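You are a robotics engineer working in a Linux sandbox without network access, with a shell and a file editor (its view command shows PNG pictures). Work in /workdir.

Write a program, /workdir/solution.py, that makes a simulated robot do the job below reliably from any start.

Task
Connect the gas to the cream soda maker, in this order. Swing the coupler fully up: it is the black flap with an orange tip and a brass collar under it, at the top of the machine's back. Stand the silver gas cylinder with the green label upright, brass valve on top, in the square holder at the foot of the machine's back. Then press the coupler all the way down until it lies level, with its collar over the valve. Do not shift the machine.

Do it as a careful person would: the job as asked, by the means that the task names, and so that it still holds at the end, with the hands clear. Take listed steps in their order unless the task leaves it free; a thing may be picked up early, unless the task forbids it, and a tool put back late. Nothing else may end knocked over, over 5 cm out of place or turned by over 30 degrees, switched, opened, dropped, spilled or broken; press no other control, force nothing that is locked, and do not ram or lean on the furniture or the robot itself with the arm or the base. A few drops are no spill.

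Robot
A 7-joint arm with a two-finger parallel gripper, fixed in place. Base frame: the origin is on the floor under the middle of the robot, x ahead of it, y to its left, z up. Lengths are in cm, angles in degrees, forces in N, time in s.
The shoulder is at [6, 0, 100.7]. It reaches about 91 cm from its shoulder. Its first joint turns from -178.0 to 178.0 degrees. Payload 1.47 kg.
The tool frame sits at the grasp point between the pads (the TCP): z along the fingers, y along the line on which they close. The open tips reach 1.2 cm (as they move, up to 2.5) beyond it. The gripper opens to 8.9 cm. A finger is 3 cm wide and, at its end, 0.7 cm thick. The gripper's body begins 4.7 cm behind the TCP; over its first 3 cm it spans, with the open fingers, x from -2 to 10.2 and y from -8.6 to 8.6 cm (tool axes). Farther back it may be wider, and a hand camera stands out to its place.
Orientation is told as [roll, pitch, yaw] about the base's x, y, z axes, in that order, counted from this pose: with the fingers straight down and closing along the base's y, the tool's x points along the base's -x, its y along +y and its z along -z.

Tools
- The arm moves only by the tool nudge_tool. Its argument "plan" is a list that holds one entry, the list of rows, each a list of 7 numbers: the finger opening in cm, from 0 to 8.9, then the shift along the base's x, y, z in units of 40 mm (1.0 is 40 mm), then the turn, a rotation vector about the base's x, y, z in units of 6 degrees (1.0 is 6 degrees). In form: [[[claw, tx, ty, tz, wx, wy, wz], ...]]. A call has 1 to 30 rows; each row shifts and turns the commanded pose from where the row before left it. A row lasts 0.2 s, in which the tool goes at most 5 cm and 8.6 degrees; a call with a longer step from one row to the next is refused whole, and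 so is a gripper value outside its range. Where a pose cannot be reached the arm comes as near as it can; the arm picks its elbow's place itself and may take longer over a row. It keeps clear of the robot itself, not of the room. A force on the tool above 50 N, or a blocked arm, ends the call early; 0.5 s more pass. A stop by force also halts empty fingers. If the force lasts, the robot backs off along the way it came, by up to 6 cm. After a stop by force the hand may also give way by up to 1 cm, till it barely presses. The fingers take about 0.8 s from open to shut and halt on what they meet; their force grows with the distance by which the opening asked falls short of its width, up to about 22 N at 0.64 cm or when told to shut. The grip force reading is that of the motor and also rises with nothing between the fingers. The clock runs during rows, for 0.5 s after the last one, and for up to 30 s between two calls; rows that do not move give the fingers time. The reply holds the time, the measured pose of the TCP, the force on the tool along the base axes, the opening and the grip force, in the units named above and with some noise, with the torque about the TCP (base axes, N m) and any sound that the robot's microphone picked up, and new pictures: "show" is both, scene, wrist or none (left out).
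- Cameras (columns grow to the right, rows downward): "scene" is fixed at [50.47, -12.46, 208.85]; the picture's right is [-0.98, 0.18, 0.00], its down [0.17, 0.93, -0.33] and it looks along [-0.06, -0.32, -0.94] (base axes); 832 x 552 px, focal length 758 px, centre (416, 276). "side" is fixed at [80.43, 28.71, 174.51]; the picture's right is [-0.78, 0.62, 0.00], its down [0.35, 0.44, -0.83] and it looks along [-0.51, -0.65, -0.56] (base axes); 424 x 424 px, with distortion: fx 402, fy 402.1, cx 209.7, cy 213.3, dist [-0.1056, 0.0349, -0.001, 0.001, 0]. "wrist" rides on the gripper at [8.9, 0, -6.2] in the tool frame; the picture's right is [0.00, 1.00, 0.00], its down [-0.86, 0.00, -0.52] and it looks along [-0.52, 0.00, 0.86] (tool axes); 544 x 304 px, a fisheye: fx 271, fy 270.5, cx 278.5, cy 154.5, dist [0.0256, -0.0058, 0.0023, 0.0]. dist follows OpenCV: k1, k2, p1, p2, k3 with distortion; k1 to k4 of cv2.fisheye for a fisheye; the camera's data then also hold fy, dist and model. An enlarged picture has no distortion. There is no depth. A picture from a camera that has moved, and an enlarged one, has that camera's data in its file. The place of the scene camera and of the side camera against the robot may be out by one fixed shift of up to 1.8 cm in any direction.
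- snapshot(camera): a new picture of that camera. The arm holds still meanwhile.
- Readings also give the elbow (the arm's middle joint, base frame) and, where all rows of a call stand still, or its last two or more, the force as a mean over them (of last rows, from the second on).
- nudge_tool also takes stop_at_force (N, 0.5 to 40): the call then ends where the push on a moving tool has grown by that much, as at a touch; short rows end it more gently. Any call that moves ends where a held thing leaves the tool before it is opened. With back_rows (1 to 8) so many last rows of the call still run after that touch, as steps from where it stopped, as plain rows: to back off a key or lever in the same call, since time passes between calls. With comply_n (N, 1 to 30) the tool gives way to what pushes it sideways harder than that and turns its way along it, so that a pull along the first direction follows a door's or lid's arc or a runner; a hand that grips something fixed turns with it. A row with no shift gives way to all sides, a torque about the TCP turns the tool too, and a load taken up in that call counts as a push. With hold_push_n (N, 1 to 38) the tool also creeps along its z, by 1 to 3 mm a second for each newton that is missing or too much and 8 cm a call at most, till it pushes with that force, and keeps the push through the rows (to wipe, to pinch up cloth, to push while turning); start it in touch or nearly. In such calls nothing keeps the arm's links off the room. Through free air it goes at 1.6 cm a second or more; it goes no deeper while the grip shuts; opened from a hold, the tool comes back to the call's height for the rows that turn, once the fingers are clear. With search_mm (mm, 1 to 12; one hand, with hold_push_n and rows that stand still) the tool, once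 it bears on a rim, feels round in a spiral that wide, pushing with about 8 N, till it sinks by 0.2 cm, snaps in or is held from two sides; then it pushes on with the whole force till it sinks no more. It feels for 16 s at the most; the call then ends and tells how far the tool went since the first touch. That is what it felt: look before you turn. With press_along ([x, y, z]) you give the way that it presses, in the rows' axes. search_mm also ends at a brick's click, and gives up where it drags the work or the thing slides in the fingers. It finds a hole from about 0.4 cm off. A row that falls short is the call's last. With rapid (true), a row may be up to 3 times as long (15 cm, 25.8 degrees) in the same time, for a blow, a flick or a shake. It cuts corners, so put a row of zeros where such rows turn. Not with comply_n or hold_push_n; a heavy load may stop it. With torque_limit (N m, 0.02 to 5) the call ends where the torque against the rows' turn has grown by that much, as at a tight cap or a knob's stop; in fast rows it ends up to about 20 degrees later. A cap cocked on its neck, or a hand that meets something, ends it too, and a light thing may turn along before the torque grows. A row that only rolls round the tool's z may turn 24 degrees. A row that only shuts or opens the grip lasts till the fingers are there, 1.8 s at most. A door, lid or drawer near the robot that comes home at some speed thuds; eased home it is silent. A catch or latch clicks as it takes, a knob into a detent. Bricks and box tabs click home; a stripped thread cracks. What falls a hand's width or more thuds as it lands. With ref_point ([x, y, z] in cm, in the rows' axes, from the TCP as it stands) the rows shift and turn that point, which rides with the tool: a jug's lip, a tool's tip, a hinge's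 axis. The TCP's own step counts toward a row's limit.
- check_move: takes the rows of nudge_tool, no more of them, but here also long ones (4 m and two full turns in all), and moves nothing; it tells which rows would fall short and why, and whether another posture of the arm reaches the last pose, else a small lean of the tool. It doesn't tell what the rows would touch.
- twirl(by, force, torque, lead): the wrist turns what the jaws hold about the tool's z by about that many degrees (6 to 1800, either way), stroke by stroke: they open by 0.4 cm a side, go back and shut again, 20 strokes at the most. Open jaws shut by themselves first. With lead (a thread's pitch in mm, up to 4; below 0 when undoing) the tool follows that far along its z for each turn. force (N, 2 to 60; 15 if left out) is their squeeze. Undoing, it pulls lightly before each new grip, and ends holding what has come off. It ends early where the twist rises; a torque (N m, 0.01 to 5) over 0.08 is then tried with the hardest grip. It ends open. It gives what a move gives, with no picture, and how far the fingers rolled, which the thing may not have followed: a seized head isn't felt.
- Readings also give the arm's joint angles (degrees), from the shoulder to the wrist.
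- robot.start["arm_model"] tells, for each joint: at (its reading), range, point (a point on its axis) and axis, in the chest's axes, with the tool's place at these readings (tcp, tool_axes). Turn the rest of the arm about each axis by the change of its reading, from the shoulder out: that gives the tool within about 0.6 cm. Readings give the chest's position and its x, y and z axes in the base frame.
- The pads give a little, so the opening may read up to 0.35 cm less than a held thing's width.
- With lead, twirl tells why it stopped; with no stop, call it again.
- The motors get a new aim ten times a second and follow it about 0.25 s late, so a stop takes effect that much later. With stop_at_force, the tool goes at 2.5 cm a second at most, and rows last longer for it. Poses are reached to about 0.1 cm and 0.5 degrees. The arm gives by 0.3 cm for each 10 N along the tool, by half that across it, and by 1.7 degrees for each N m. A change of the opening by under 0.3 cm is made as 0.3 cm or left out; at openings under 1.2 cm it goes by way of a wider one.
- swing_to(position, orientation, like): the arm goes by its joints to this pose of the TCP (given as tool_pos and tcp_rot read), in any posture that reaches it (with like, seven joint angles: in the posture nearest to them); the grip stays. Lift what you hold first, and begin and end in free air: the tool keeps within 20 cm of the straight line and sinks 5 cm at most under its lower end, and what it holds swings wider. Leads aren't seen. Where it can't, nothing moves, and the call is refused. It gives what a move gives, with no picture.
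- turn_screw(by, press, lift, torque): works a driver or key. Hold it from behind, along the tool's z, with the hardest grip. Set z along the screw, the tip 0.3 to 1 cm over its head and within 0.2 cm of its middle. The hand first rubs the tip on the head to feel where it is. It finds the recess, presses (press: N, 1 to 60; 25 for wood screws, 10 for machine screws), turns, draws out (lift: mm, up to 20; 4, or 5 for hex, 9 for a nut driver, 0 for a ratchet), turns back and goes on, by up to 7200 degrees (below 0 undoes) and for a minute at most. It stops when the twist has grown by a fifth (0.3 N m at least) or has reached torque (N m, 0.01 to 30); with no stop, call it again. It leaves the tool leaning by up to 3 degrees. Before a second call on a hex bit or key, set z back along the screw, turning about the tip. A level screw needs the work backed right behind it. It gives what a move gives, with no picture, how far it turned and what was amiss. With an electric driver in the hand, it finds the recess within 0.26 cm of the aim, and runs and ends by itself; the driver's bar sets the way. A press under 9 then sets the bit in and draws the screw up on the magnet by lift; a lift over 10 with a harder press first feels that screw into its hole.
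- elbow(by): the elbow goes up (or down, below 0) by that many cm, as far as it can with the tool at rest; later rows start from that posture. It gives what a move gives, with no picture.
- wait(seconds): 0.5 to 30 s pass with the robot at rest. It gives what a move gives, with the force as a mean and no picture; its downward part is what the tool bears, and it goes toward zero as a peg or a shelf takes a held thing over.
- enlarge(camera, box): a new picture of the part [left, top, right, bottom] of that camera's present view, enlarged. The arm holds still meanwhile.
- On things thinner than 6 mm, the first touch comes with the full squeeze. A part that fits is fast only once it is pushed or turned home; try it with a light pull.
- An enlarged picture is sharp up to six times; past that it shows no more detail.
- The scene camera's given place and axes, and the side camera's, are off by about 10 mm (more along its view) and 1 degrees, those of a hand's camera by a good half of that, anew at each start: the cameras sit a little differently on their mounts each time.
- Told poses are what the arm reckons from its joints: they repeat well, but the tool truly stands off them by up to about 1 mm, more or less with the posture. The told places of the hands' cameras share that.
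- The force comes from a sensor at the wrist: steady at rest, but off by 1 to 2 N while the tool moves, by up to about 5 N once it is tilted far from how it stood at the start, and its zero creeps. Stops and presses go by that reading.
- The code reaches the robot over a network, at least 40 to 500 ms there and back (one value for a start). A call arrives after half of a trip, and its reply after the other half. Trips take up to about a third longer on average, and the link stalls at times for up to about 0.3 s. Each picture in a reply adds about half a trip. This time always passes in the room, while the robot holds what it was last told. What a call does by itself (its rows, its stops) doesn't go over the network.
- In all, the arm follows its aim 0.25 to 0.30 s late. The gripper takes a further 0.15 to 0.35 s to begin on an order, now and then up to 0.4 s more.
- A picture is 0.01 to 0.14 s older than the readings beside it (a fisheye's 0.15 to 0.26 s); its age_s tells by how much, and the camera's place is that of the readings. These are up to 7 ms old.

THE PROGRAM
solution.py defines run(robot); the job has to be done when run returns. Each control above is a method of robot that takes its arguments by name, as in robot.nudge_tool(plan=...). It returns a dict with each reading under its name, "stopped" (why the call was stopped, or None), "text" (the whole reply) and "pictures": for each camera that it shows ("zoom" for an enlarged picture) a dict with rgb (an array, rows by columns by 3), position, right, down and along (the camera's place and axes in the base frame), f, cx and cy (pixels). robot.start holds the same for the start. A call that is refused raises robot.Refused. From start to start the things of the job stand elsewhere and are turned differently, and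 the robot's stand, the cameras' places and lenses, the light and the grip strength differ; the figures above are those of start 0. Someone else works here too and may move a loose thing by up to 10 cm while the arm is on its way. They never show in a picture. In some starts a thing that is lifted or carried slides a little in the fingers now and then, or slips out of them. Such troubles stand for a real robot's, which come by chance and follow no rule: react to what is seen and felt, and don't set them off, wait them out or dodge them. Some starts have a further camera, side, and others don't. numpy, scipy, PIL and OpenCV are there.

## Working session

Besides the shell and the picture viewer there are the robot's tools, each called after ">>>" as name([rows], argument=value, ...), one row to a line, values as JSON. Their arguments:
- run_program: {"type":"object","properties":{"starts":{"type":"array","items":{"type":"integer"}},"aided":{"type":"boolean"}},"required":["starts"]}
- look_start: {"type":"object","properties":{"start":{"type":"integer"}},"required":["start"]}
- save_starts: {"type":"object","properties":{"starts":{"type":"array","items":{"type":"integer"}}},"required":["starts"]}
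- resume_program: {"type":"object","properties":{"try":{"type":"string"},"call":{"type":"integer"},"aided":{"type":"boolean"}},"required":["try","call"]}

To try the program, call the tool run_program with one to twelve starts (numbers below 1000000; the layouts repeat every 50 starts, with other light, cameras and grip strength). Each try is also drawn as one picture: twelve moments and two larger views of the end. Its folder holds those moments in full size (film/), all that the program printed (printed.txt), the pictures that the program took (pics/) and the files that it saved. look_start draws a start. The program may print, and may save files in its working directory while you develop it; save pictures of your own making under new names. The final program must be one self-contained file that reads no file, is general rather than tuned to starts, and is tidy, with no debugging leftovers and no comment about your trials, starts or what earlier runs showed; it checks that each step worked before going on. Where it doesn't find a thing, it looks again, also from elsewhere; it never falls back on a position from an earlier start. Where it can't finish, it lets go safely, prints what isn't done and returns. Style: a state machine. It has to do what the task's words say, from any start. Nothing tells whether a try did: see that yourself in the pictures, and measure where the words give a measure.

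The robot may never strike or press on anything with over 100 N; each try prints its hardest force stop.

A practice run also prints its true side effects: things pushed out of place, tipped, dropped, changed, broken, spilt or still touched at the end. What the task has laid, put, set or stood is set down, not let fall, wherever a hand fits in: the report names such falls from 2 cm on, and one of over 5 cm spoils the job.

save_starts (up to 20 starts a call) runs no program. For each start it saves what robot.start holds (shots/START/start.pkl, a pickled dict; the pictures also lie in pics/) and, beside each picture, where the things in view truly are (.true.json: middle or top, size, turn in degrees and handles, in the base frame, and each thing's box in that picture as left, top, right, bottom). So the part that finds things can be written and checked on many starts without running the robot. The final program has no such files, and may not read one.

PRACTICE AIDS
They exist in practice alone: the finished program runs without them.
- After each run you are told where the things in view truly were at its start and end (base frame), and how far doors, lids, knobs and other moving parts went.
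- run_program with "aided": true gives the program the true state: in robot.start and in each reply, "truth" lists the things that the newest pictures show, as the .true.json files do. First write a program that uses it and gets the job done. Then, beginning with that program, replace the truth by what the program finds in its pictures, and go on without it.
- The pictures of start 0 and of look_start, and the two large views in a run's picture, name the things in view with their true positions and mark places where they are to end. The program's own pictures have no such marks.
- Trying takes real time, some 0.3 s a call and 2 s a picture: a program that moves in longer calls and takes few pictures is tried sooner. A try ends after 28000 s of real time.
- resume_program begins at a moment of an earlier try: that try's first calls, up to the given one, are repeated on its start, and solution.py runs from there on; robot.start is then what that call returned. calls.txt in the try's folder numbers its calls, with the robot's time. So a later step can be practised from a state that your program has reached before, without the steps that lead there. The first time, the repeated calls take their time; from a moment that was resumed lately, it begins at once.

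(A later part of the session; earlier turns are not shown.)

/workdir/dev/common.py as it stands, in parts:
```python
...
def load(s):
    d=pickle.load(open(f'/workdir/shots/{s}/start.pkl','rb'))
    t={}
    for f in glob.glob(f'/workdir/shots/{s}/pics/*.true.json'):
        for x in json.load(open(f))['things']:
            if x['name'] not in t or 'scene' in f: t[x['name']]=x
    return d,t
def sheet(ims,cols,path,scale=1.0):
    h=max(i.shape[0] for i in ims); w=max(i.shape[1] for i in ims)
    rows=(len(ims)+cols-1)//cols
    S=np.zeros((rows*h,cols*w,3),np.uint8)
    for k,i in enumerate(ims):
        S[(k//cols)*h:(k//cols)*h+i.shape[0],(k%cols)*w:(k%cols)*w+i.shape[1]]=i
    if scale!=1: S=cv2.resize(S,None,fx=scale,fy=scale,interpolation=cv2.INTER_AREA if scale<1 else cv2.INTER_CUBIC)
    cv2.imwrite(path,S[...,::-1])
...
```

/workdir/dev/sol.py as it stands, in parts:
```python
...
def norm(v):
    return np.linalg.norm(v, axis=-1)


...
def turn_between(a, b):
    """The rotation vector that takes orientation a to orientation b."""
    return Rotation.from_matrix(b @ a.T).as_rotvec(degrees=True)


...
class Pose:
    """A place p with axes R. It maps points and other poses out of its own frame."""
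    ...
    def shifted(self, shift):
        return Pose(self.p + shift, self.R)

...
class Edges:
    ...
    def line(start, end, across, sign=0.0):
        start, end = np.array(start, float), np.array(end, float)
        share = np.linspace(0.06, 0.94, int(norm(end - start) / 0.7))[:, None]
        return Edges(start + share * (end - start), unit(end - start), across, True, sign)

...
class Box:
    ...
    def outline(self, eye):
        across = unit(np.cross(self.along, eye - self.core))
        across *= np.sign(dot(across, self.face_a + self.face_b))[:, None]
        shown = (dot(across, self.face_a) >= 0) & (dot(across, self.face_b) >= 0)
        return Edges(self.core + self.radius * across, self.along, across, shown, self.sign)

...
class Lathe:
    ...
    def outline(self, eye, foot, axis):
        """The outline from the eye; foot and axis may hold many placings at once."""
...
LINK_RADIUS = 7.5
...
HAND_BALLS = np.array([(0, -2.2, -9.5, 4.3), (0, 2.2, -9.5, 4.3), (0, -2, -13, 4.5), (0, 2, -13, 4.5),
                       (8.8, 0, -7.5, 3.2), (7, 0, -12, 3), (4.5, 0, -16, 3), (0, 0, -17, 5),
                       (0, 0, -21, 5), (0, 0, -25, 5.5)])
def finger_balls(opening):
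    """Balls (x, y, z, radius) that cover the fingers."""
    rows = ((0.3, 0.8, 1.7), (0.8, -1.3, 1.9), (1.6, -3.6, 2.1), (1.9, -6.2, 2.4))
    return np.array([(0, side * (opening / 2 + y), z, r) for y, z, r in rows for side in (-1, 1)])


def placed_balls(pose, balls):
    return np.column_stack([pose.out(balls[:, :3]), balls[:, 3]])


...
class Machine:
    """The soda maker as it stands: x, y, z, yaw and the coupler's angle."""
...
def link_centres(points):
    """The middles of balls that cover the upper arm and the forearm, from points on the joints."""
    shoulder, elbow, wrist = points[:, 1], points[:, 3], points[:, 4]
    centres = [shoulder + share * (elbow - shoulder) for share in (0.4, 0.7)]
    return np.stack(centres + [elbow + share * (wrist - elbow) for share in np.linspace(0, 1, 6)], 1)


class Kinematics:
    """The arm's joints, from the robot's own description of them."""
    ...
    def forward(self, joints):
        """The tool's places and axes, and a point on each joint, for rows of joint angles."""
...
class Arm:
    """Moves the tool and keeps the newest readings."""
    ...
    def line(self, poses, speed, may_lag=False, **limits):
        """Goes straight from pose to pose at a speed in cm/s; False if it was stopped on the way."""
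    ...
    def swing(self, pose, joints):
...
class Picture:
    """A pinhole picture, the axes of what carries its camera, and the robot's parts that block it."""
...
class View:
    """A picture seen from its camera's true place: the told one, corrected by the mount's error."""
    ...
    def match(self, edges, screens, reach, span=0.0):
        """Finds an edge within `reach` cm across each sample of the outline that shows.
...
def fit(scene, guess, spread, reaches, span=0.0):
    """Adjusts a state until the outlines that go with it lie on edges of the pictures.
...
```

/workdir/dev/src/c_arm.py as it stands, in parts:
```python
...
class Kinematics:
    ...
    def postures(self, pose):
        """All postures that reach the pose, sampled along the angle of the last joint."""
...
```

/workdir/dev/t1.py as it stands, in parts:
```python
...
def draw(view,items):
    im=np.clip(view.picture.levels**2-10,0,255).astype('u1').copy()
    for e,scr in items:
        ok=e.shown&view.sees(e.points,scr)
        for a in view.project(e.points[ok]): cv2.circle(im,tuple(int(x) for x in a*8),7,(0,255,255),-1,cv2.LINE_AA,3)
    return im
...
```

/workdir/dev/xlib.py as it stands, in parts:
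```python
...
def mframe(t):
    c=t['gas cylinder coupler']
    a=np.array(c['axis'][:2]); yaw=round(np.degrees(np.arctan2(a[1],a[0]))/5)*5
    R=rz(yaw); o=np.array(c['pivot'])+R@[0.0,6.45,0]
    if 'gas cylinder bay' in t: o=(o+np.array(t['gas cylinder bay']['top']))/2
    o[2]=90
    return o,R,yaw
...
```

```bash
cd /workdir/dev; cat > lg.py <<'E'
from common import *
from sol import *
from t1 import draw
np.set_printoptions(precision=2,suppress=True,linewidth=200)
def getlog(run):
    L=pickle.load(open(f'/workdir/runs/{run}/log.pkl','rb')); K=Kinematics(L['start'])
    for x in L['pics']:
        x['data']['rgb']=cv2.imdecode(x['data']['rgb'],1); pose=x['pose']=Pose(x['p'],x['R'])
        bl=placed_balls(pose,finger_balls(x['opening']))
        if x['camera']!='wrist':
            bl=np.vstack([bl,placed_balls(pose,HAND_BALLS),np.insert(link_centres(K.forward(x['joints'][None])[2])[0],3,LINK_RADIUS,1)])
        x['pic']=Picture(x['camera'],x['data'],pose.R if x['camera']=='wrist' else np.eye(3),bl)
    return L['pics']
E
cat > t2.py <<'E'
from lg import *
P=getlog('015_start3'); mo=P[-1]['mounts']; m=Machine(P[6]['machine']); ims=[]
for x in P[2:6]+P[:2]:
    v=View(x['pic'],mo[x['camera']]); ims.append(draw(v,[(m.outline(v.eye),[m])]))
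sheet([i[:544,:544] for i in ims],3,'a.png',1.2)
E
python t2.py
```

```text
(no output)
```

View /workdir/dev/a.png

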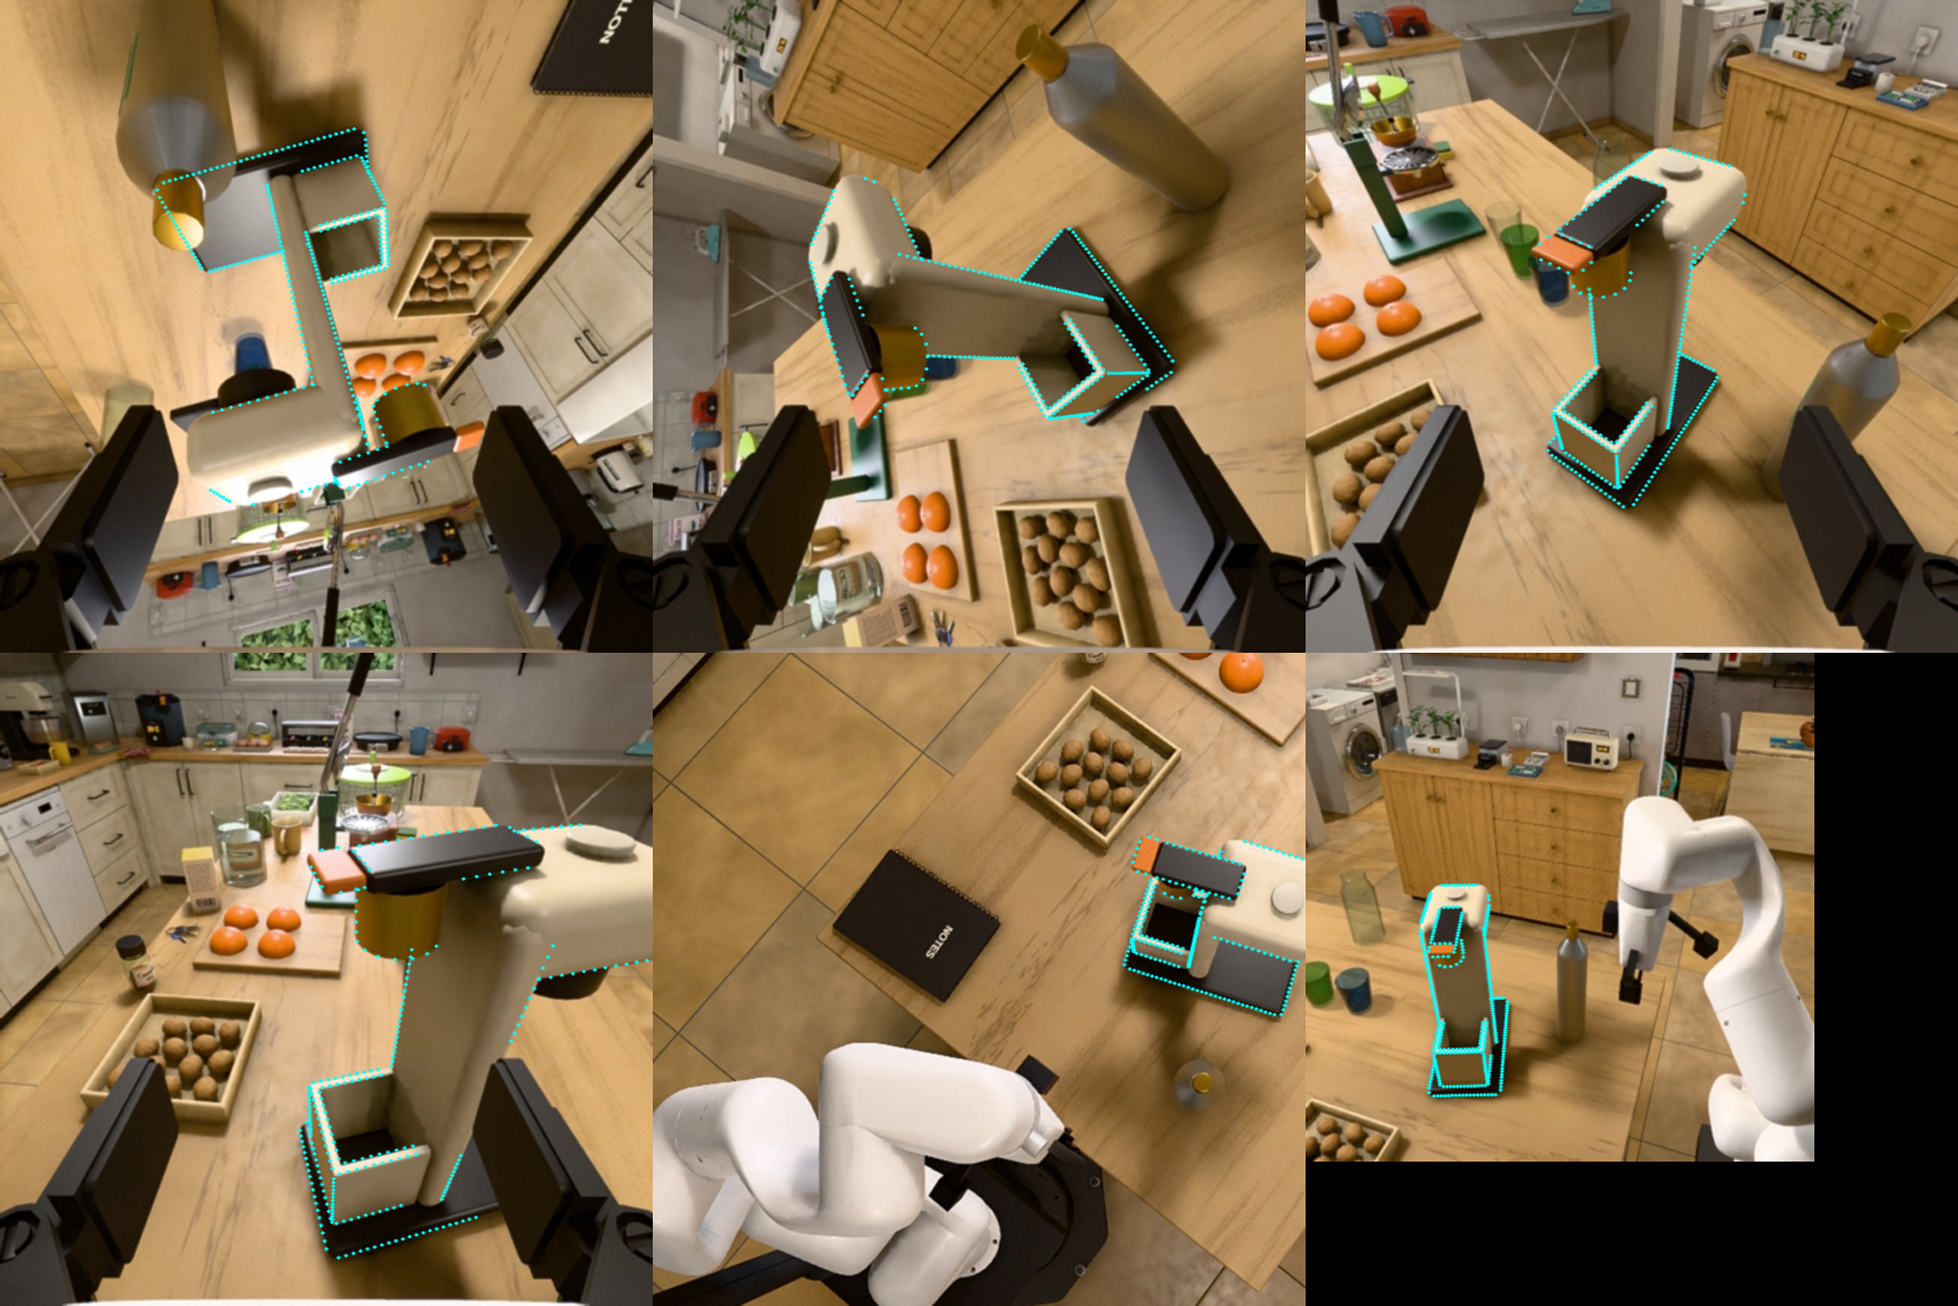

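```bash
cd /workdir/dev; cat > t2.py <<'E'
from lg import *
import sys
for run in sys.argv[1:]:
  P=getlog(run); mo=P[-1]['mounts']; m=Machine(P[6]['machine']); W=[x for x in P[:6] if x['camera']=='wrist']
  d,t=load(int(run.split('start')[1])); o,M,yaw=mframe(t)
  print(run,(m.state[:3]-o)@M,m.state[3]-yaw,mo['wrist'])
  def scene(x):
    mm=Machine(x[:5]); vs=[View(p['pic'],x[5:11]) for p in W]; return [(v,mm.outline(v.eye),[mm]) for v in vs]
  r=fit(scene,np.r_[m.state,mo['wrist']],[3,3,.5,2,1]+[.7]*6,(1,.8,.6,.6,.4,.4,.3,.3,.2,.2,.15,.15))
  print('  more',(r.state[:3]-o)@M,r.state[3]-yaw,r.state[5:],r.shares)
  def scene(x):
    mm=Machine(x[:5]); vs=[View(p['pic'],x[5:11]+e) for p,e in zip(W,x[11:].reshape(-1,6))]; return [(v,mm.outline(v.eye),[mm]) for v in vs]
  r=fit(scene,np.r_[m.state,mo['wrist'],np.zeros(6*len(W))],[3,3,.5,2,1]+[.7]*6+[.07,.07,.07,.15,.15,.15]*len(W),(1,.8,.6,.6,.4,.4,.3,.3,.2,.2,.15,.15))
  print('  free',(r.state[:3]-o)@M,r.state[3]-yaw,r.state[5:11],r.shares, r.error[:11]); print(r.state[11:].reshape(-1,6))
E
python t2.py 015_start3 015_start19 015_start5 015_start1 014_start22
```

```text
015_start3 [-0.25  0.17  0.27] -0.005094525071406508 [ 0.35 -0.18 -0.84  0.01 -0.46 -0.16]
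  more [-0.25  0.17  0.27] -0.013997809984122256 [ 0.35 -0.19 -0.84  0.   -0.46 -0.16] [0.65 0.9  0.94 0.79]
  free [-0.25  0.2   0.19] 0.21443655151522378 [ 0.24 -0.09 -0.91  0.14 -0.31 -0.11] [0.72 0.94 0.93 0.85] [0.14 0.06 0.13 0.15 0.16 0.11 0.06 0.15 0.12 0.1  0.1 ]
[[ 0.03 -0.   -0.04  0.08  0.09  0.01]
 [-0.02  0.01  0.   -0.17 -0.03 -0.02]
 [-0.01  0.01  0.01  0.06 -0.08 -0.09]
 [ 0.   -0.01  0.03  0.04  0.03  0.1 ]]
015_start19 [-0.07  0.07  0.18] 0.38487776320355493 [-0.16 -0.28 -0.09  0.13 -0.01 -0.03]
  more [-0.06  0.07  0.18] 0.4185562779276353 [-0.17 -0.29 -0.09  0.13 -0.   -0.05] [0.9  0.77 0.87 0.72]
  free [0.01 0.15 0.09] 0.296023855050084 [-0.23 -0.46  0.07 -0.04  0.01 -0.11] [0.91 0.94 0.94 0.92] [0.13 0.13 0.13 0.14 0.14 0.09 0.07 0.19 0.11 0.1  0.1 ]
[[-0.01  0.03 -0.04 -0.05  0.03 -0.08]
 [-0.02 -0.04  0.09  0.06  0.13  0.13]
 [ 0.05 -0.04 -0.06  0.13 -0.09 -0.13]
 [-0.02  0.04  0.01 -0.15 -0.07  0.07]]
015_start5 [-0.25  0.08 -0.07] 0.25528507103098264 [ 0.5   0.09 -1.01  0.08  0.19 -0.27]
  more [-0.27  0.08 -0.06] 0.2890896196248889 [ 0.51  0.09 -1.03  0.09  0.2  -0.28] [0.94 0.95 0.93 0.91]
  free [-0.27  0.07 -0.01] 0.257808565161767 [ 0.52  0.11 -1.08  0.1   0.24 -0.28] [0.94 0.95 0.94 0.88] [0.13 0.17 0.16 0.14 0.14 0.12 0.07 0.22 0.11 0.09 0.1 ]
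[[ 0.    0.01 -0.02  0.04 -0.04 -0.04]
 [-0.02 -0.02  0.03 -0.04 -0.02 -0.07]
 [-0.02  0.02  0.01  0.02  0.    0.03]
 [ 0.04 -0.01 -0.01 -0.02  0.07  0.08]]
015_start1 [0.15 0.07 0.06] 0.06016827162725846 [ 0.62  0.44 -0.3  -0.07  0.44  0.04]
  more [0.15 0.07 0.06] 0.04945542222663235 [ 0.62  0.44 -0.3  -0.07  0.44  0.05] [0.9  0.93 0.95 0.85]
  free [0.04 0.11 0.06] 0.05397436888437923 [ 0.62  0.38 -0.39 -0.1   0.47  0.03] [0.9  0.93 0.96 0.87] [0.16 0.13 0.16 0.14 0.14 0.13 0.07 0.22 0.11 0.09 0.1 ]
[[ 0.   -0.   -0.03 -0.02  0.13 -0.03]
 [ 0.02 -0.01  0.    0.05  0.06 -0.03]
 [-0.01  0.01 -0.01 -0.   -0.09  0.08]
 [-0.02  0.    0.03 -0.03 -0.1  -0.03]]
014_start22 [-0.22  0.27  0.12] 0.2962164499410562 [ 0.68 -0.03 -1.37 -0.19 -0.39 -0.17]
  more [-0.24  0.27  0.14] 0.2899723717640512 [ 0.69 -0.02 -1.39 -0.18 -0.4  -0.17] [0.9  0.94 0.9  0.82]
  free [-0.27  0.29  0.13] 0.2523590966356153 [ 0.6  -0.04 -1.48 -0.19 -0.23 -0.16] [0.88 0.94 0.94 0.9 ] [0.13 0.16 0.16 0.14 0.15 0.12 0.07 0.22 0.11 0.09 0.1 ]
[[-0.01  0.02  0.01  0.02  0.02 -0.08]
 [-0.02 -0.02  0.    0.03  0.02 -0.01]
 [-0.03  0.01 -0.01 -0.01 -0.09  0.05]
 [ 0.05 -0.01 -0.01 -0.05  0.06  0.05]]
```

```bash
cd /workdir/dev; cat > k4.py <<'E'
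from lg import *
for s,a,b in((1,[11,-47,-39,112,-1,58,-93],[-20,-34,-26,111,28,63,-113]),(3,[5,-46,-2,156,-11,-13,9],[0,-45,-6,153,-44,-14,38]),(3,[-75,-65,49,92,14,84,103],[-24,-18,54,89,-44,98,144]),(19,[42,-59,-33,63,-64,124,-163],[23,-46,-52,66,-37,108,-174]),(5,[54,-29,0,146,12,-20,-11],[67,-29,-5,143,38,-21,-37])):
    d,t=load(s); K=Kinematics(d); p,R,pts=K.forward(np.array([a,b],float)); print(s,p,turn_between(R[0],R[1]),pts[:,3])
    pose=Pose(p[1],R[1]); q=K.postures(pose); P,RR,_=K.forward(q); print('  max err',norm(P-pose.p).max(),np.abs(RR-pose.R).max())
d,t=load(1);print(d['arm_model'])
E
python k4.py
```

```text
1 [[ 38.53 -27.05 130.4 ]
 [ 38.33 -27.2  130.53]] [ 0.69 -0.65 -0.5 ] [[-11.67  -6.79 123.67]
 [ -6.51   2.11 127.63]]
  max err 0.006722818189778831 6.306278635234003e-05
3 [[ 48.54   4.56 124.74]
 [ 48.45   4.38 124.71]] [ 0.39  0.   -0.25] [[-11.35  -1.71 124.82]
 [-11.03  -0.56 125.1 ]]
  max err 0.015679459505200104 4.710788444599323e-05
3 [[ 45.54  10.11 131.22]
 [ 45.49   9.78 131.51]] [ 0.19 -0.46 -0.49] [[  3.33  25.27 116.2 ]
 [  2.14   6.37 129.51]]
  max err 0.015670320235952703 4.8188251011160865e-05
19 [[ 10.07 -43.75 132.18]
 [ 10.22 -44.06 131.99]] [ 0.13 -0.5   0.15] [[ -9.07 -17.43 119.57]
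 [ -9.73 -11.18 123.38]]
  max err 0.009189113146697592 6.096739336697299e-05
5 [[ 37.83  38.3  124.49]
 [ 37.95  38.12 124.75]] [-0.1   0.23  0.18] [[  0.36  -7.79 128.88]
 [  2.67  -9.05 128.87]]
  max err 0.012258749032707593 0.00011484997381963624
{'at': [49.73, -38.12, -26.49, 99.39, -17.57, 114.57, -159.11], 'range': [[-175.0, 175.0], [-116.0, 118.0], [-175.0, 175.0], [-3.0, 181.0], [-175.0, 175.0], [-95.0, 178.0], [-175.0, 175.0]], 'point': [[6.0, 0.0, 0.0], [6.0, 0.0, 0.0], [-5.69, -13.8, 23.05], [-1.52, -12.49, 25.95], [25.55, -4.74, 46.94], [25.55, -4.74, 46.94], [32.66, -2.03, 37.25]], 'axis': [[0.0, 0.0, 1.0], [-0.763, 0.6464, 0.0], [-0.3991, -0.471, 0.7867], [-0.456, 0.8463, 0.2754], [0.85, 0.3223, 0.4168], [-0.355, 0.9349, 0.001], [0.0007, 0.0014, -1.0]], 'slides': [False, False, False, False, False, False, False], 'tcp': [32.67, -2.01, 22.27], 'tool_axes': [[-1.0, 0.0017, -0.0007], [0.0017, 1.0, 0.0014], [0.0007, 0.0014, -1.0]]}
```

```bash
cd /workdir/dev; cat > e5.py <<'E'

def run(robot):
    np.set_printoptions(precision=0,suppress=True,linewidth=160)
    arm=Arm(robot); K=arm.kinematics
    arm.line([arm.commanded.shifted(7*Z)],10)
    def go(q,pose=None):
        q=np.array(q,float); p,R,_=K.forward(q[None]); pose=pose or Pose(p[0],R[0]); t0=arm.joints
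        try: arm.swing(pose,q); print(q,arm.joints,np.abs(q-arm.joints).max().round(),'fk err %.2f'%norm(K.forward(arm.joints[None])[0][0]-arm.pose.p))
        except Setback as e: print(q,e)
        return pose
    go([25,-35,-34,97,-20,81,-122])
    pose=go([11,-47,-39,112,-1,58,-93]); go([11,-47,-39,112,-1,58,-93]); go([11,-47,-39,112,-1,58,-93])
    q=K.postures(pose); q=q[(np.abs(q[:,0])<90)&(np.abs(q[:,4])<90)&(q[:,1]<0)]; q=q[np.argsort(q[:,4])]
    for x in q[::max(1,len(q)//14)]:
        if K.forward(x[None])[2][0,3,2]>115: go(x,pose)
    print()
    go([-15,-42,-30,118,25,50,-81]); go([-15,-42,-10,130,25,20,-45])
    for x in ([-15,-46,-2,150,-11,-13,9],)*2+([-15,-46,-2,156,-11,-13,9],)*2+([-15,-46,-2,156,11,-13,9],[-15,-46,-2,156,-11,-25,9],[-15,-46,-2,156,-11,13,9]): go(x)
E
cat sol.py e5.py > ../solution.py
```

```text
(no output)
```

>>> run_program(starts=[1], aided=true)

```text
start 1: the program ran to its end; ended at 32 s after 26 calls; force stops 0; side effects: none; picture: runs/016_start1/film.png
truly, at the start (base frame, cm): gas cylinder coupler middle [60.1, -30.5, 124.2], turned to -3.0 degrees (shut -3.0, open 110.0); spare gas cylinder middle [47.6, -54.7, 105.0], turned -166.0 degrees; gas cylinder bay top [60.4, -29.8, 92.0], turned -25.0 degrees; soda maker middle [57.5, -36.0, 107.5], turned -25.0 degrees
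truly, at the end (base frame, cm): gas cylinder coupler middle [60.1, -30.5, 124.2], turned to -3.0 degrees (shut -3.0, open 110.0); spare gas cylinder middle [47.6, -54.7, 105.0], turned -166.0 degrees; gas cylinder bay top [60.4, -29.8, 92.0], turned -25.0 degrees; soda maker middle [57.5, -36.0, 107.5], turned -25.0 degrees; soda maker clamp middle [54.9, -41.6, 117.7], slid to 0.02 (shut 0.0, open 3.8); soda maker gas button middle [55.2, -41.0, 125.4], slid to -0.0 (shut 0.0, open 0.4); notebook middle [67.2, 8.5, 90.6], turned 139.0 degrees; walnut middle [80.0, -21.3, 92.1], turned -21.0 degrees; walnut middle [83.4, -17.6, 92.1], turned 74.0 degrees; walnut middle [82.8, -25.0, 92.1], turned -89.0 degrees; walnut middle [84.5, -21.4, 92.1], turned -46.0 degrees
truly, parts that move: gas cylinder coupler turns from -3 (shut) to 110 (open) degrees: -3 at the start, -3 to -3 on the way, -3 at the end; soda maker gas button slides from 0 (shut) to 4 (open) mm: -0 at the start, -0 to -0 on the way, -0 at the end; soda maker clamp slides from 0 (shut) to 38 (open) mm: 0.2 at the start, 0.2 to 0.2 on the way, 0.2 at the end
[  25.  -35.  -34.   97.  -20.   81. -122.] [  25.  -35.  -34.   97.  -20.   81. -122.] 0.0 fk err 0.02
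[ 11. -47. -39. 112.  -1.  58. -93.] [ -21.  -34.  -25.  111.   28.   63. -114.] 32.0 fk err 0.01
[ 11. -47. -39. 112.  -1.  58. -93.] [ 11. -47. -39. 112.  -1.  58. -93.] 0.0 fk err 0.05
[ 11. -47. -39. 112.  -1.  58. -93.] [ 11. -47. -39. 112.  -1.  58. -93.] 0.0 fk err 0.04
[ 41. -68. -40. 110. -38.  68. -67.] [ 24. -56. -42. 112. -18.  60. -81.] 21.0 fk err 0.01
[ 33. -62. -41. 111. -29.  64. -73.] [ 24. -56. -42. 112. -18.  60. -81.] 12.0 fk err 0.08
[ 27. -57. -42. 111. -21.  61. -79.] [ 24. -56. -42. 112. -18.  60. -81.] 3.0 fk err 0.08
[ 20. -53. -41. 112. -12.  59. -85.] [ 20. -53. -41. 112. -12.  59. -85.] 0.0 fk err 0.08
[ 13. -48. -40. 112.  -4.  58. -91.] [ 14. -49. -40. 112.  -4.  58. -90.] 1.0 fk err 0.07
[  6. -44. -37. 112.   5.  58. -97.] [  7. -45. -38. 112.   3.  58. -96.] 1.0 fk err 0.06
[  -2.  -40.  -34.  112.   13.   59. -103.] [  -0.  -41.  -35.  112.   11.   59. -102.] 2.0 fk err 0.03
[ -12.  -36.  -30.  111.   21.   61. -109.] [ -10.  -37.  -31.  111.   20.   61. -108.] 1.0 fk err 0.06
[ -24.  -33.  -24.  111.   30.   64. -115.] [ -23.  -33.  -24.  110.   30.   64. -115.] 1.0 fk err 0.06
[ -40.  -30.  -15.  110.   39.   69. -121.] [ -40.  -30.  -15.  110.   39.   69. -121.] 0.0 fk err 0.04
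[ -61.  -28.   -2.  109.   49.   76. -127.] [ -63.  -28.   -0.  108.   50.   76. -127.] 2.0 fk err 0.07
[ -89.  -29.   15.  107.   60.   86. -133.] [ -83.  -29.   12.  108.   58.   84. -132.] 6.0 fk err 0.03

[-15. -42. -30. 118.  25.  50. -81.] [-14. -42. -31. 118.  24.  50. -80.] 1.0 fk err 0.04
[-15. -42. -10. 130.  25.  20. -45.] [-15. -42. -10. 130.  24.  20. -44.] 1.0 fk err 0.06
[-15. -46.  -2. 150. -11. -13.   9.] [-25. -43.  -6. 142. -66. -17.  60.] 55.0 fk err 0.06
[-15. -46.  -2. 150. -11. -13.   9.] [-15. -46.  -2. 150. -11. -13.   9.] 0.0 fk err 0.05
[-15. -46.  -2. 156. -11. -13.   9.] [-15. -46.  -2. 156. -11. -13.   9.] 0.0 fk err 0.02
[-15. -46.  -2. 156. -11. -13.   9.] [-15. -46.  -2. 156. -11. -13.   9.] 0.0 fk err 0.08
[-15. -46.  -2. 156.  11. -13.   9.] [-16. -46.  -4. 156.  -1. -12.  19.] 12.0 fk err 0.07
[-15. -46.  -2. 156. -11. -25.   9.] [-15. -46.  -2. 156. -10. -25.   9.] 0.0 fk err 0.06
[-15. -46.  -2. 156. -11.  13.   9.] [-15. -46.  -2. 156. -10.  13.   8.] 1.0 fk err 0.07
```

```bash
cd /workdir/dev; cat > k4.py <<'E'
from lg import *
import re
def met(K,a,b):
    p,R,pts=K.forward(np.linspace(a,b,40)); line=np.linspace(p[0],p[-1],200)
    return 'sink %.1f off %.1f len %.0f turn %.0f dq %.0f'%(min(p[0,2],p[-1,2])-p[:,2].min(),cdist(p,line).min(1).max(),norm(p[0]-p[-1]),norm(turn_between(R[0],R[-1])),np.abs(np.array(a)-b).max())
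for f in sorted(glob.glob('/workdir/runs/015*/full.txt')):
    s=int(f.split('start')[1].split('/')[0]); K=Kinematics(load(s)[0]); prev=None; pt=0; n=0
    for l in open(f):
        m=re.match(r'\s+#(\d+) (swing|nudge) t=([\d.]+) \[.*?\] \[(.*?)\]',l)
        if not m: continue
        q=np.array(m[4].split(),float)
        if m[2]=='swing' and n<9:
            n+=1
            k=re.search(r'off-like (\d+) (\[(.*?)\])?',l); like=np.array(k[3].split(),float) if k[3] else q
            print(s,m[1],'off',k[1],'dt %.1f'%(float(m[3])-pt),met(K,prev,like),'|',met(K,prev,q) if k[3] else '')
        prev=q; pt=float(m[3])
E
python k4.py
```

```text
1 4 off 0 dt 1.3 sink 0.0 off 1.2 len 17 turn 45 dq 24 | 
1 6 off 1 dt 1.4 sink 0.0 off 0.6 len 6 turn 47 dq 27 | 
1 7 off 31 dt 1.7 sink 0.1 off 0.4 len 7 turn 57 dq 29 | sink 0.4 off 0.8 len 8 turn 58 dq 48
1 9 off 1 dt 1.5 sink 0.0 off 0.1 len 4 turn 34 dq 32 | 
1 10 off 1 dt 1.4 sink 0.0 off 0.1 len 2 turn 33 dq 31 | 
1 12 off 1 dt 2.2 sink 0.0 off 3.0 len 34 turn 27 dq 41 | 
1 13 off 3 dt 1.3 sink 0.0 off 0.7 len 9 turn 13 dq 30 | 
1 14 off 5 dt 1.4 sink 0.0 off 1.0 len 13 turn 42 dq 31 | 
1 17 off 1 dt 1.0 sink 0.0 off 0.0 len 1 turn 0 dq 1 | 
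13 4 off 3 dt 1.7 sink 0.0 off 1.6 len 19 turn 49 dq 29 | 
13 5 off 3 dt 1.6 sink 0.0 off 0.2 len 7 turn 28 dq 31 | 
13 6 off 3 dt 1.6 sink 0.0 off 0.4 len 9 turn 25 dq 33 | 
13 8 off 2 dt 1.8 sink 0.0 off 0.2 len 2 turn 41 dq 29 | 
13 9 off 1 dt 1.5 sink 0.0 off 0.1 len 1 turn 45 dq 30 | 
13 11 off 1 dt 2.1 sink 0.0 off 0.4 len 6 turn 68 dq 46 | 
13 13 off 1 dt 2.4 sink 0.0 off 0.4 len 10 turn 33 dq 53 | 
13 14 off 5 dt 1.9 sink 0.2 off 0.7 len 6 turn 21 dq 49 | 
13 15 off 4 dt 1.9 sink 0.0 off 1.0 len 13 turn 25 dq 56 | 
16 4 off 1 dt 1.9 sink 0.0 off 2.1 len 29 turn 43 dq 46 | 
16 5 off 0 dt 2.0 sink 1.5 off 2.2 len 19 turn 43 dq 46 | 
16 7 off 6 dt 2.5 sink 0.0 off 0.1 len 10 turn 40 dq 33 | sink 0.0 off 0.3 len 10 turn 41 dq 33
16 8 off 1 dt 1.7 sink 0.2 off 0.5 len 4 turn 55 dq 33 | 
16 10 off 2 dt 3.2 sink 0.0 off 1.7 len 19 turn 57 dq 33 | 
16 12 off 1 dt 3.3 sink 0.0 off 1.3 len 9 turn 43 dq 39 | 
16 13 off 7 dt 1.8 sink 0.6 off 0.9 len 7 turn 18 dq 39 | sink 0.5 off 0.8 len 7 turn 18 dq 40
16 14 off 2 dt 2.5 sink 0.0 off 1.7 len 21 turn 28 dq 36 | 
16 17 off 5 dt 1.3 sink 0.0 off 0.0 len 3 turn 1 dq 6 | sink 0.0 off 0.0 len 3 turn 2 dq 4
19 4 off 27 dt 2.7 sink 0.0 off 7.0 len 45 turn 64 dq 36 | sink 0.0 off 8.2 len 45 turn 64 dq 54
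19 6 off 4 dt 2.6 sink 0.0 off 0.3 len 3 turn 46 dq 42 | 
19 7 off 5 dt 1.7 sink 0.0 off 0.2 len 3 turn 50 dq 44 | 
19 9 off 3 dt 1.5 sink 0.0 off 1.0 len 12 turn 29 dq 31 | 
19 10 off 1 dt 1.4 sink 0.0 off 1.3 len 10 turn 28 dq 31 | 
19 12 off 0 dt 2.0 sink 0.0 off 1.7 len 10 turn 18 dq 48 | 
19 13 off 2 dt 1.7 sink 0.0 off 1.1 len 15 turn 16 dq 47 | 
19 16 off 2 dt 1.0 sink 0.0 off 0.0 len 3 turn 1 dq 5 | 
19 29 off 1 dt 3.1 sink 0.0 off 2.9 len 21 turn 31 dq 31 | 
3 4 off 2 dt 1.5 sink 0.0 off 0.5 len 16 turn 25 dq 23 | 
3 6 off 58 dt 3.1 sink 1.5 off 2.9 len 21 turn 88 dq 50 | sink 6.0 off 6.0 len 21 turn 88 dq 83
3 8 off 1 dt 2.0 sink 0.0 off 0.1 len 1 turn 40 dq 32 | 
3 9 off 1 dt 1.9 sink 0.0 off 0.3 len 2 turn 39 dq 32 | 
3 11 off 1 dt 2.3 sink 0.0 off 0.3 len 11 turn 33 dq 42 | 
3 12 off 33 dt 1.9 sink 0.2 off 0.7 len 9 turn 24 dq 42 | sink 0.0 off 1.5 len 9 turn 24 dq 43
3 15 off 13 dt 1.6 sink 0.0 off 0.1 len 1 turn 2 dq 27 | sink 0.0 off 0.1 len 1 turn 2 dq 14
3 28 off 2 dt 4.1 sink 0.0 off 0.9 len 8 turn 20 dq 30 | 
3 29 off 1 dt 1.7 sink 0.0 off 1.1 len 8 turn 29 dq 33 | 
5 4 off 2 dt 1.8 sink 0.0 off 2.3 len 25 turn 43 dq 37 | 
5 6 off 4 dt 2.3 sink 1.0 off 2.1 len 8 turn 74 dq 47 | 
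5 8 off 2 dt 2.4 sink 0.0 off 0.4 len 6 turn 68 dq 54 | 
5 10 off 0 dt 2.2 sink 0.0 off 1.5 len 12 turn 30 dq 45 | 
5 11 off 26 dt 1.9 sink 0.2 off 1.2 len 17 turn 24 dq 46 | sink 0.0 off 1.9 len 16 turn 23 dq 47
5 14 off 1 dt 1.7 sink 0.0 off 0.2 len 1 turn 1 dq 21 | 
5 27 off 2 dt 4.3 sink 0.0 off 0.6 len 13 turn 14 dq 40 | 
5 28 off 3 dt 1.8 sink 0.0 off 0.5 len 14 turn 15 dq 41 | 
```

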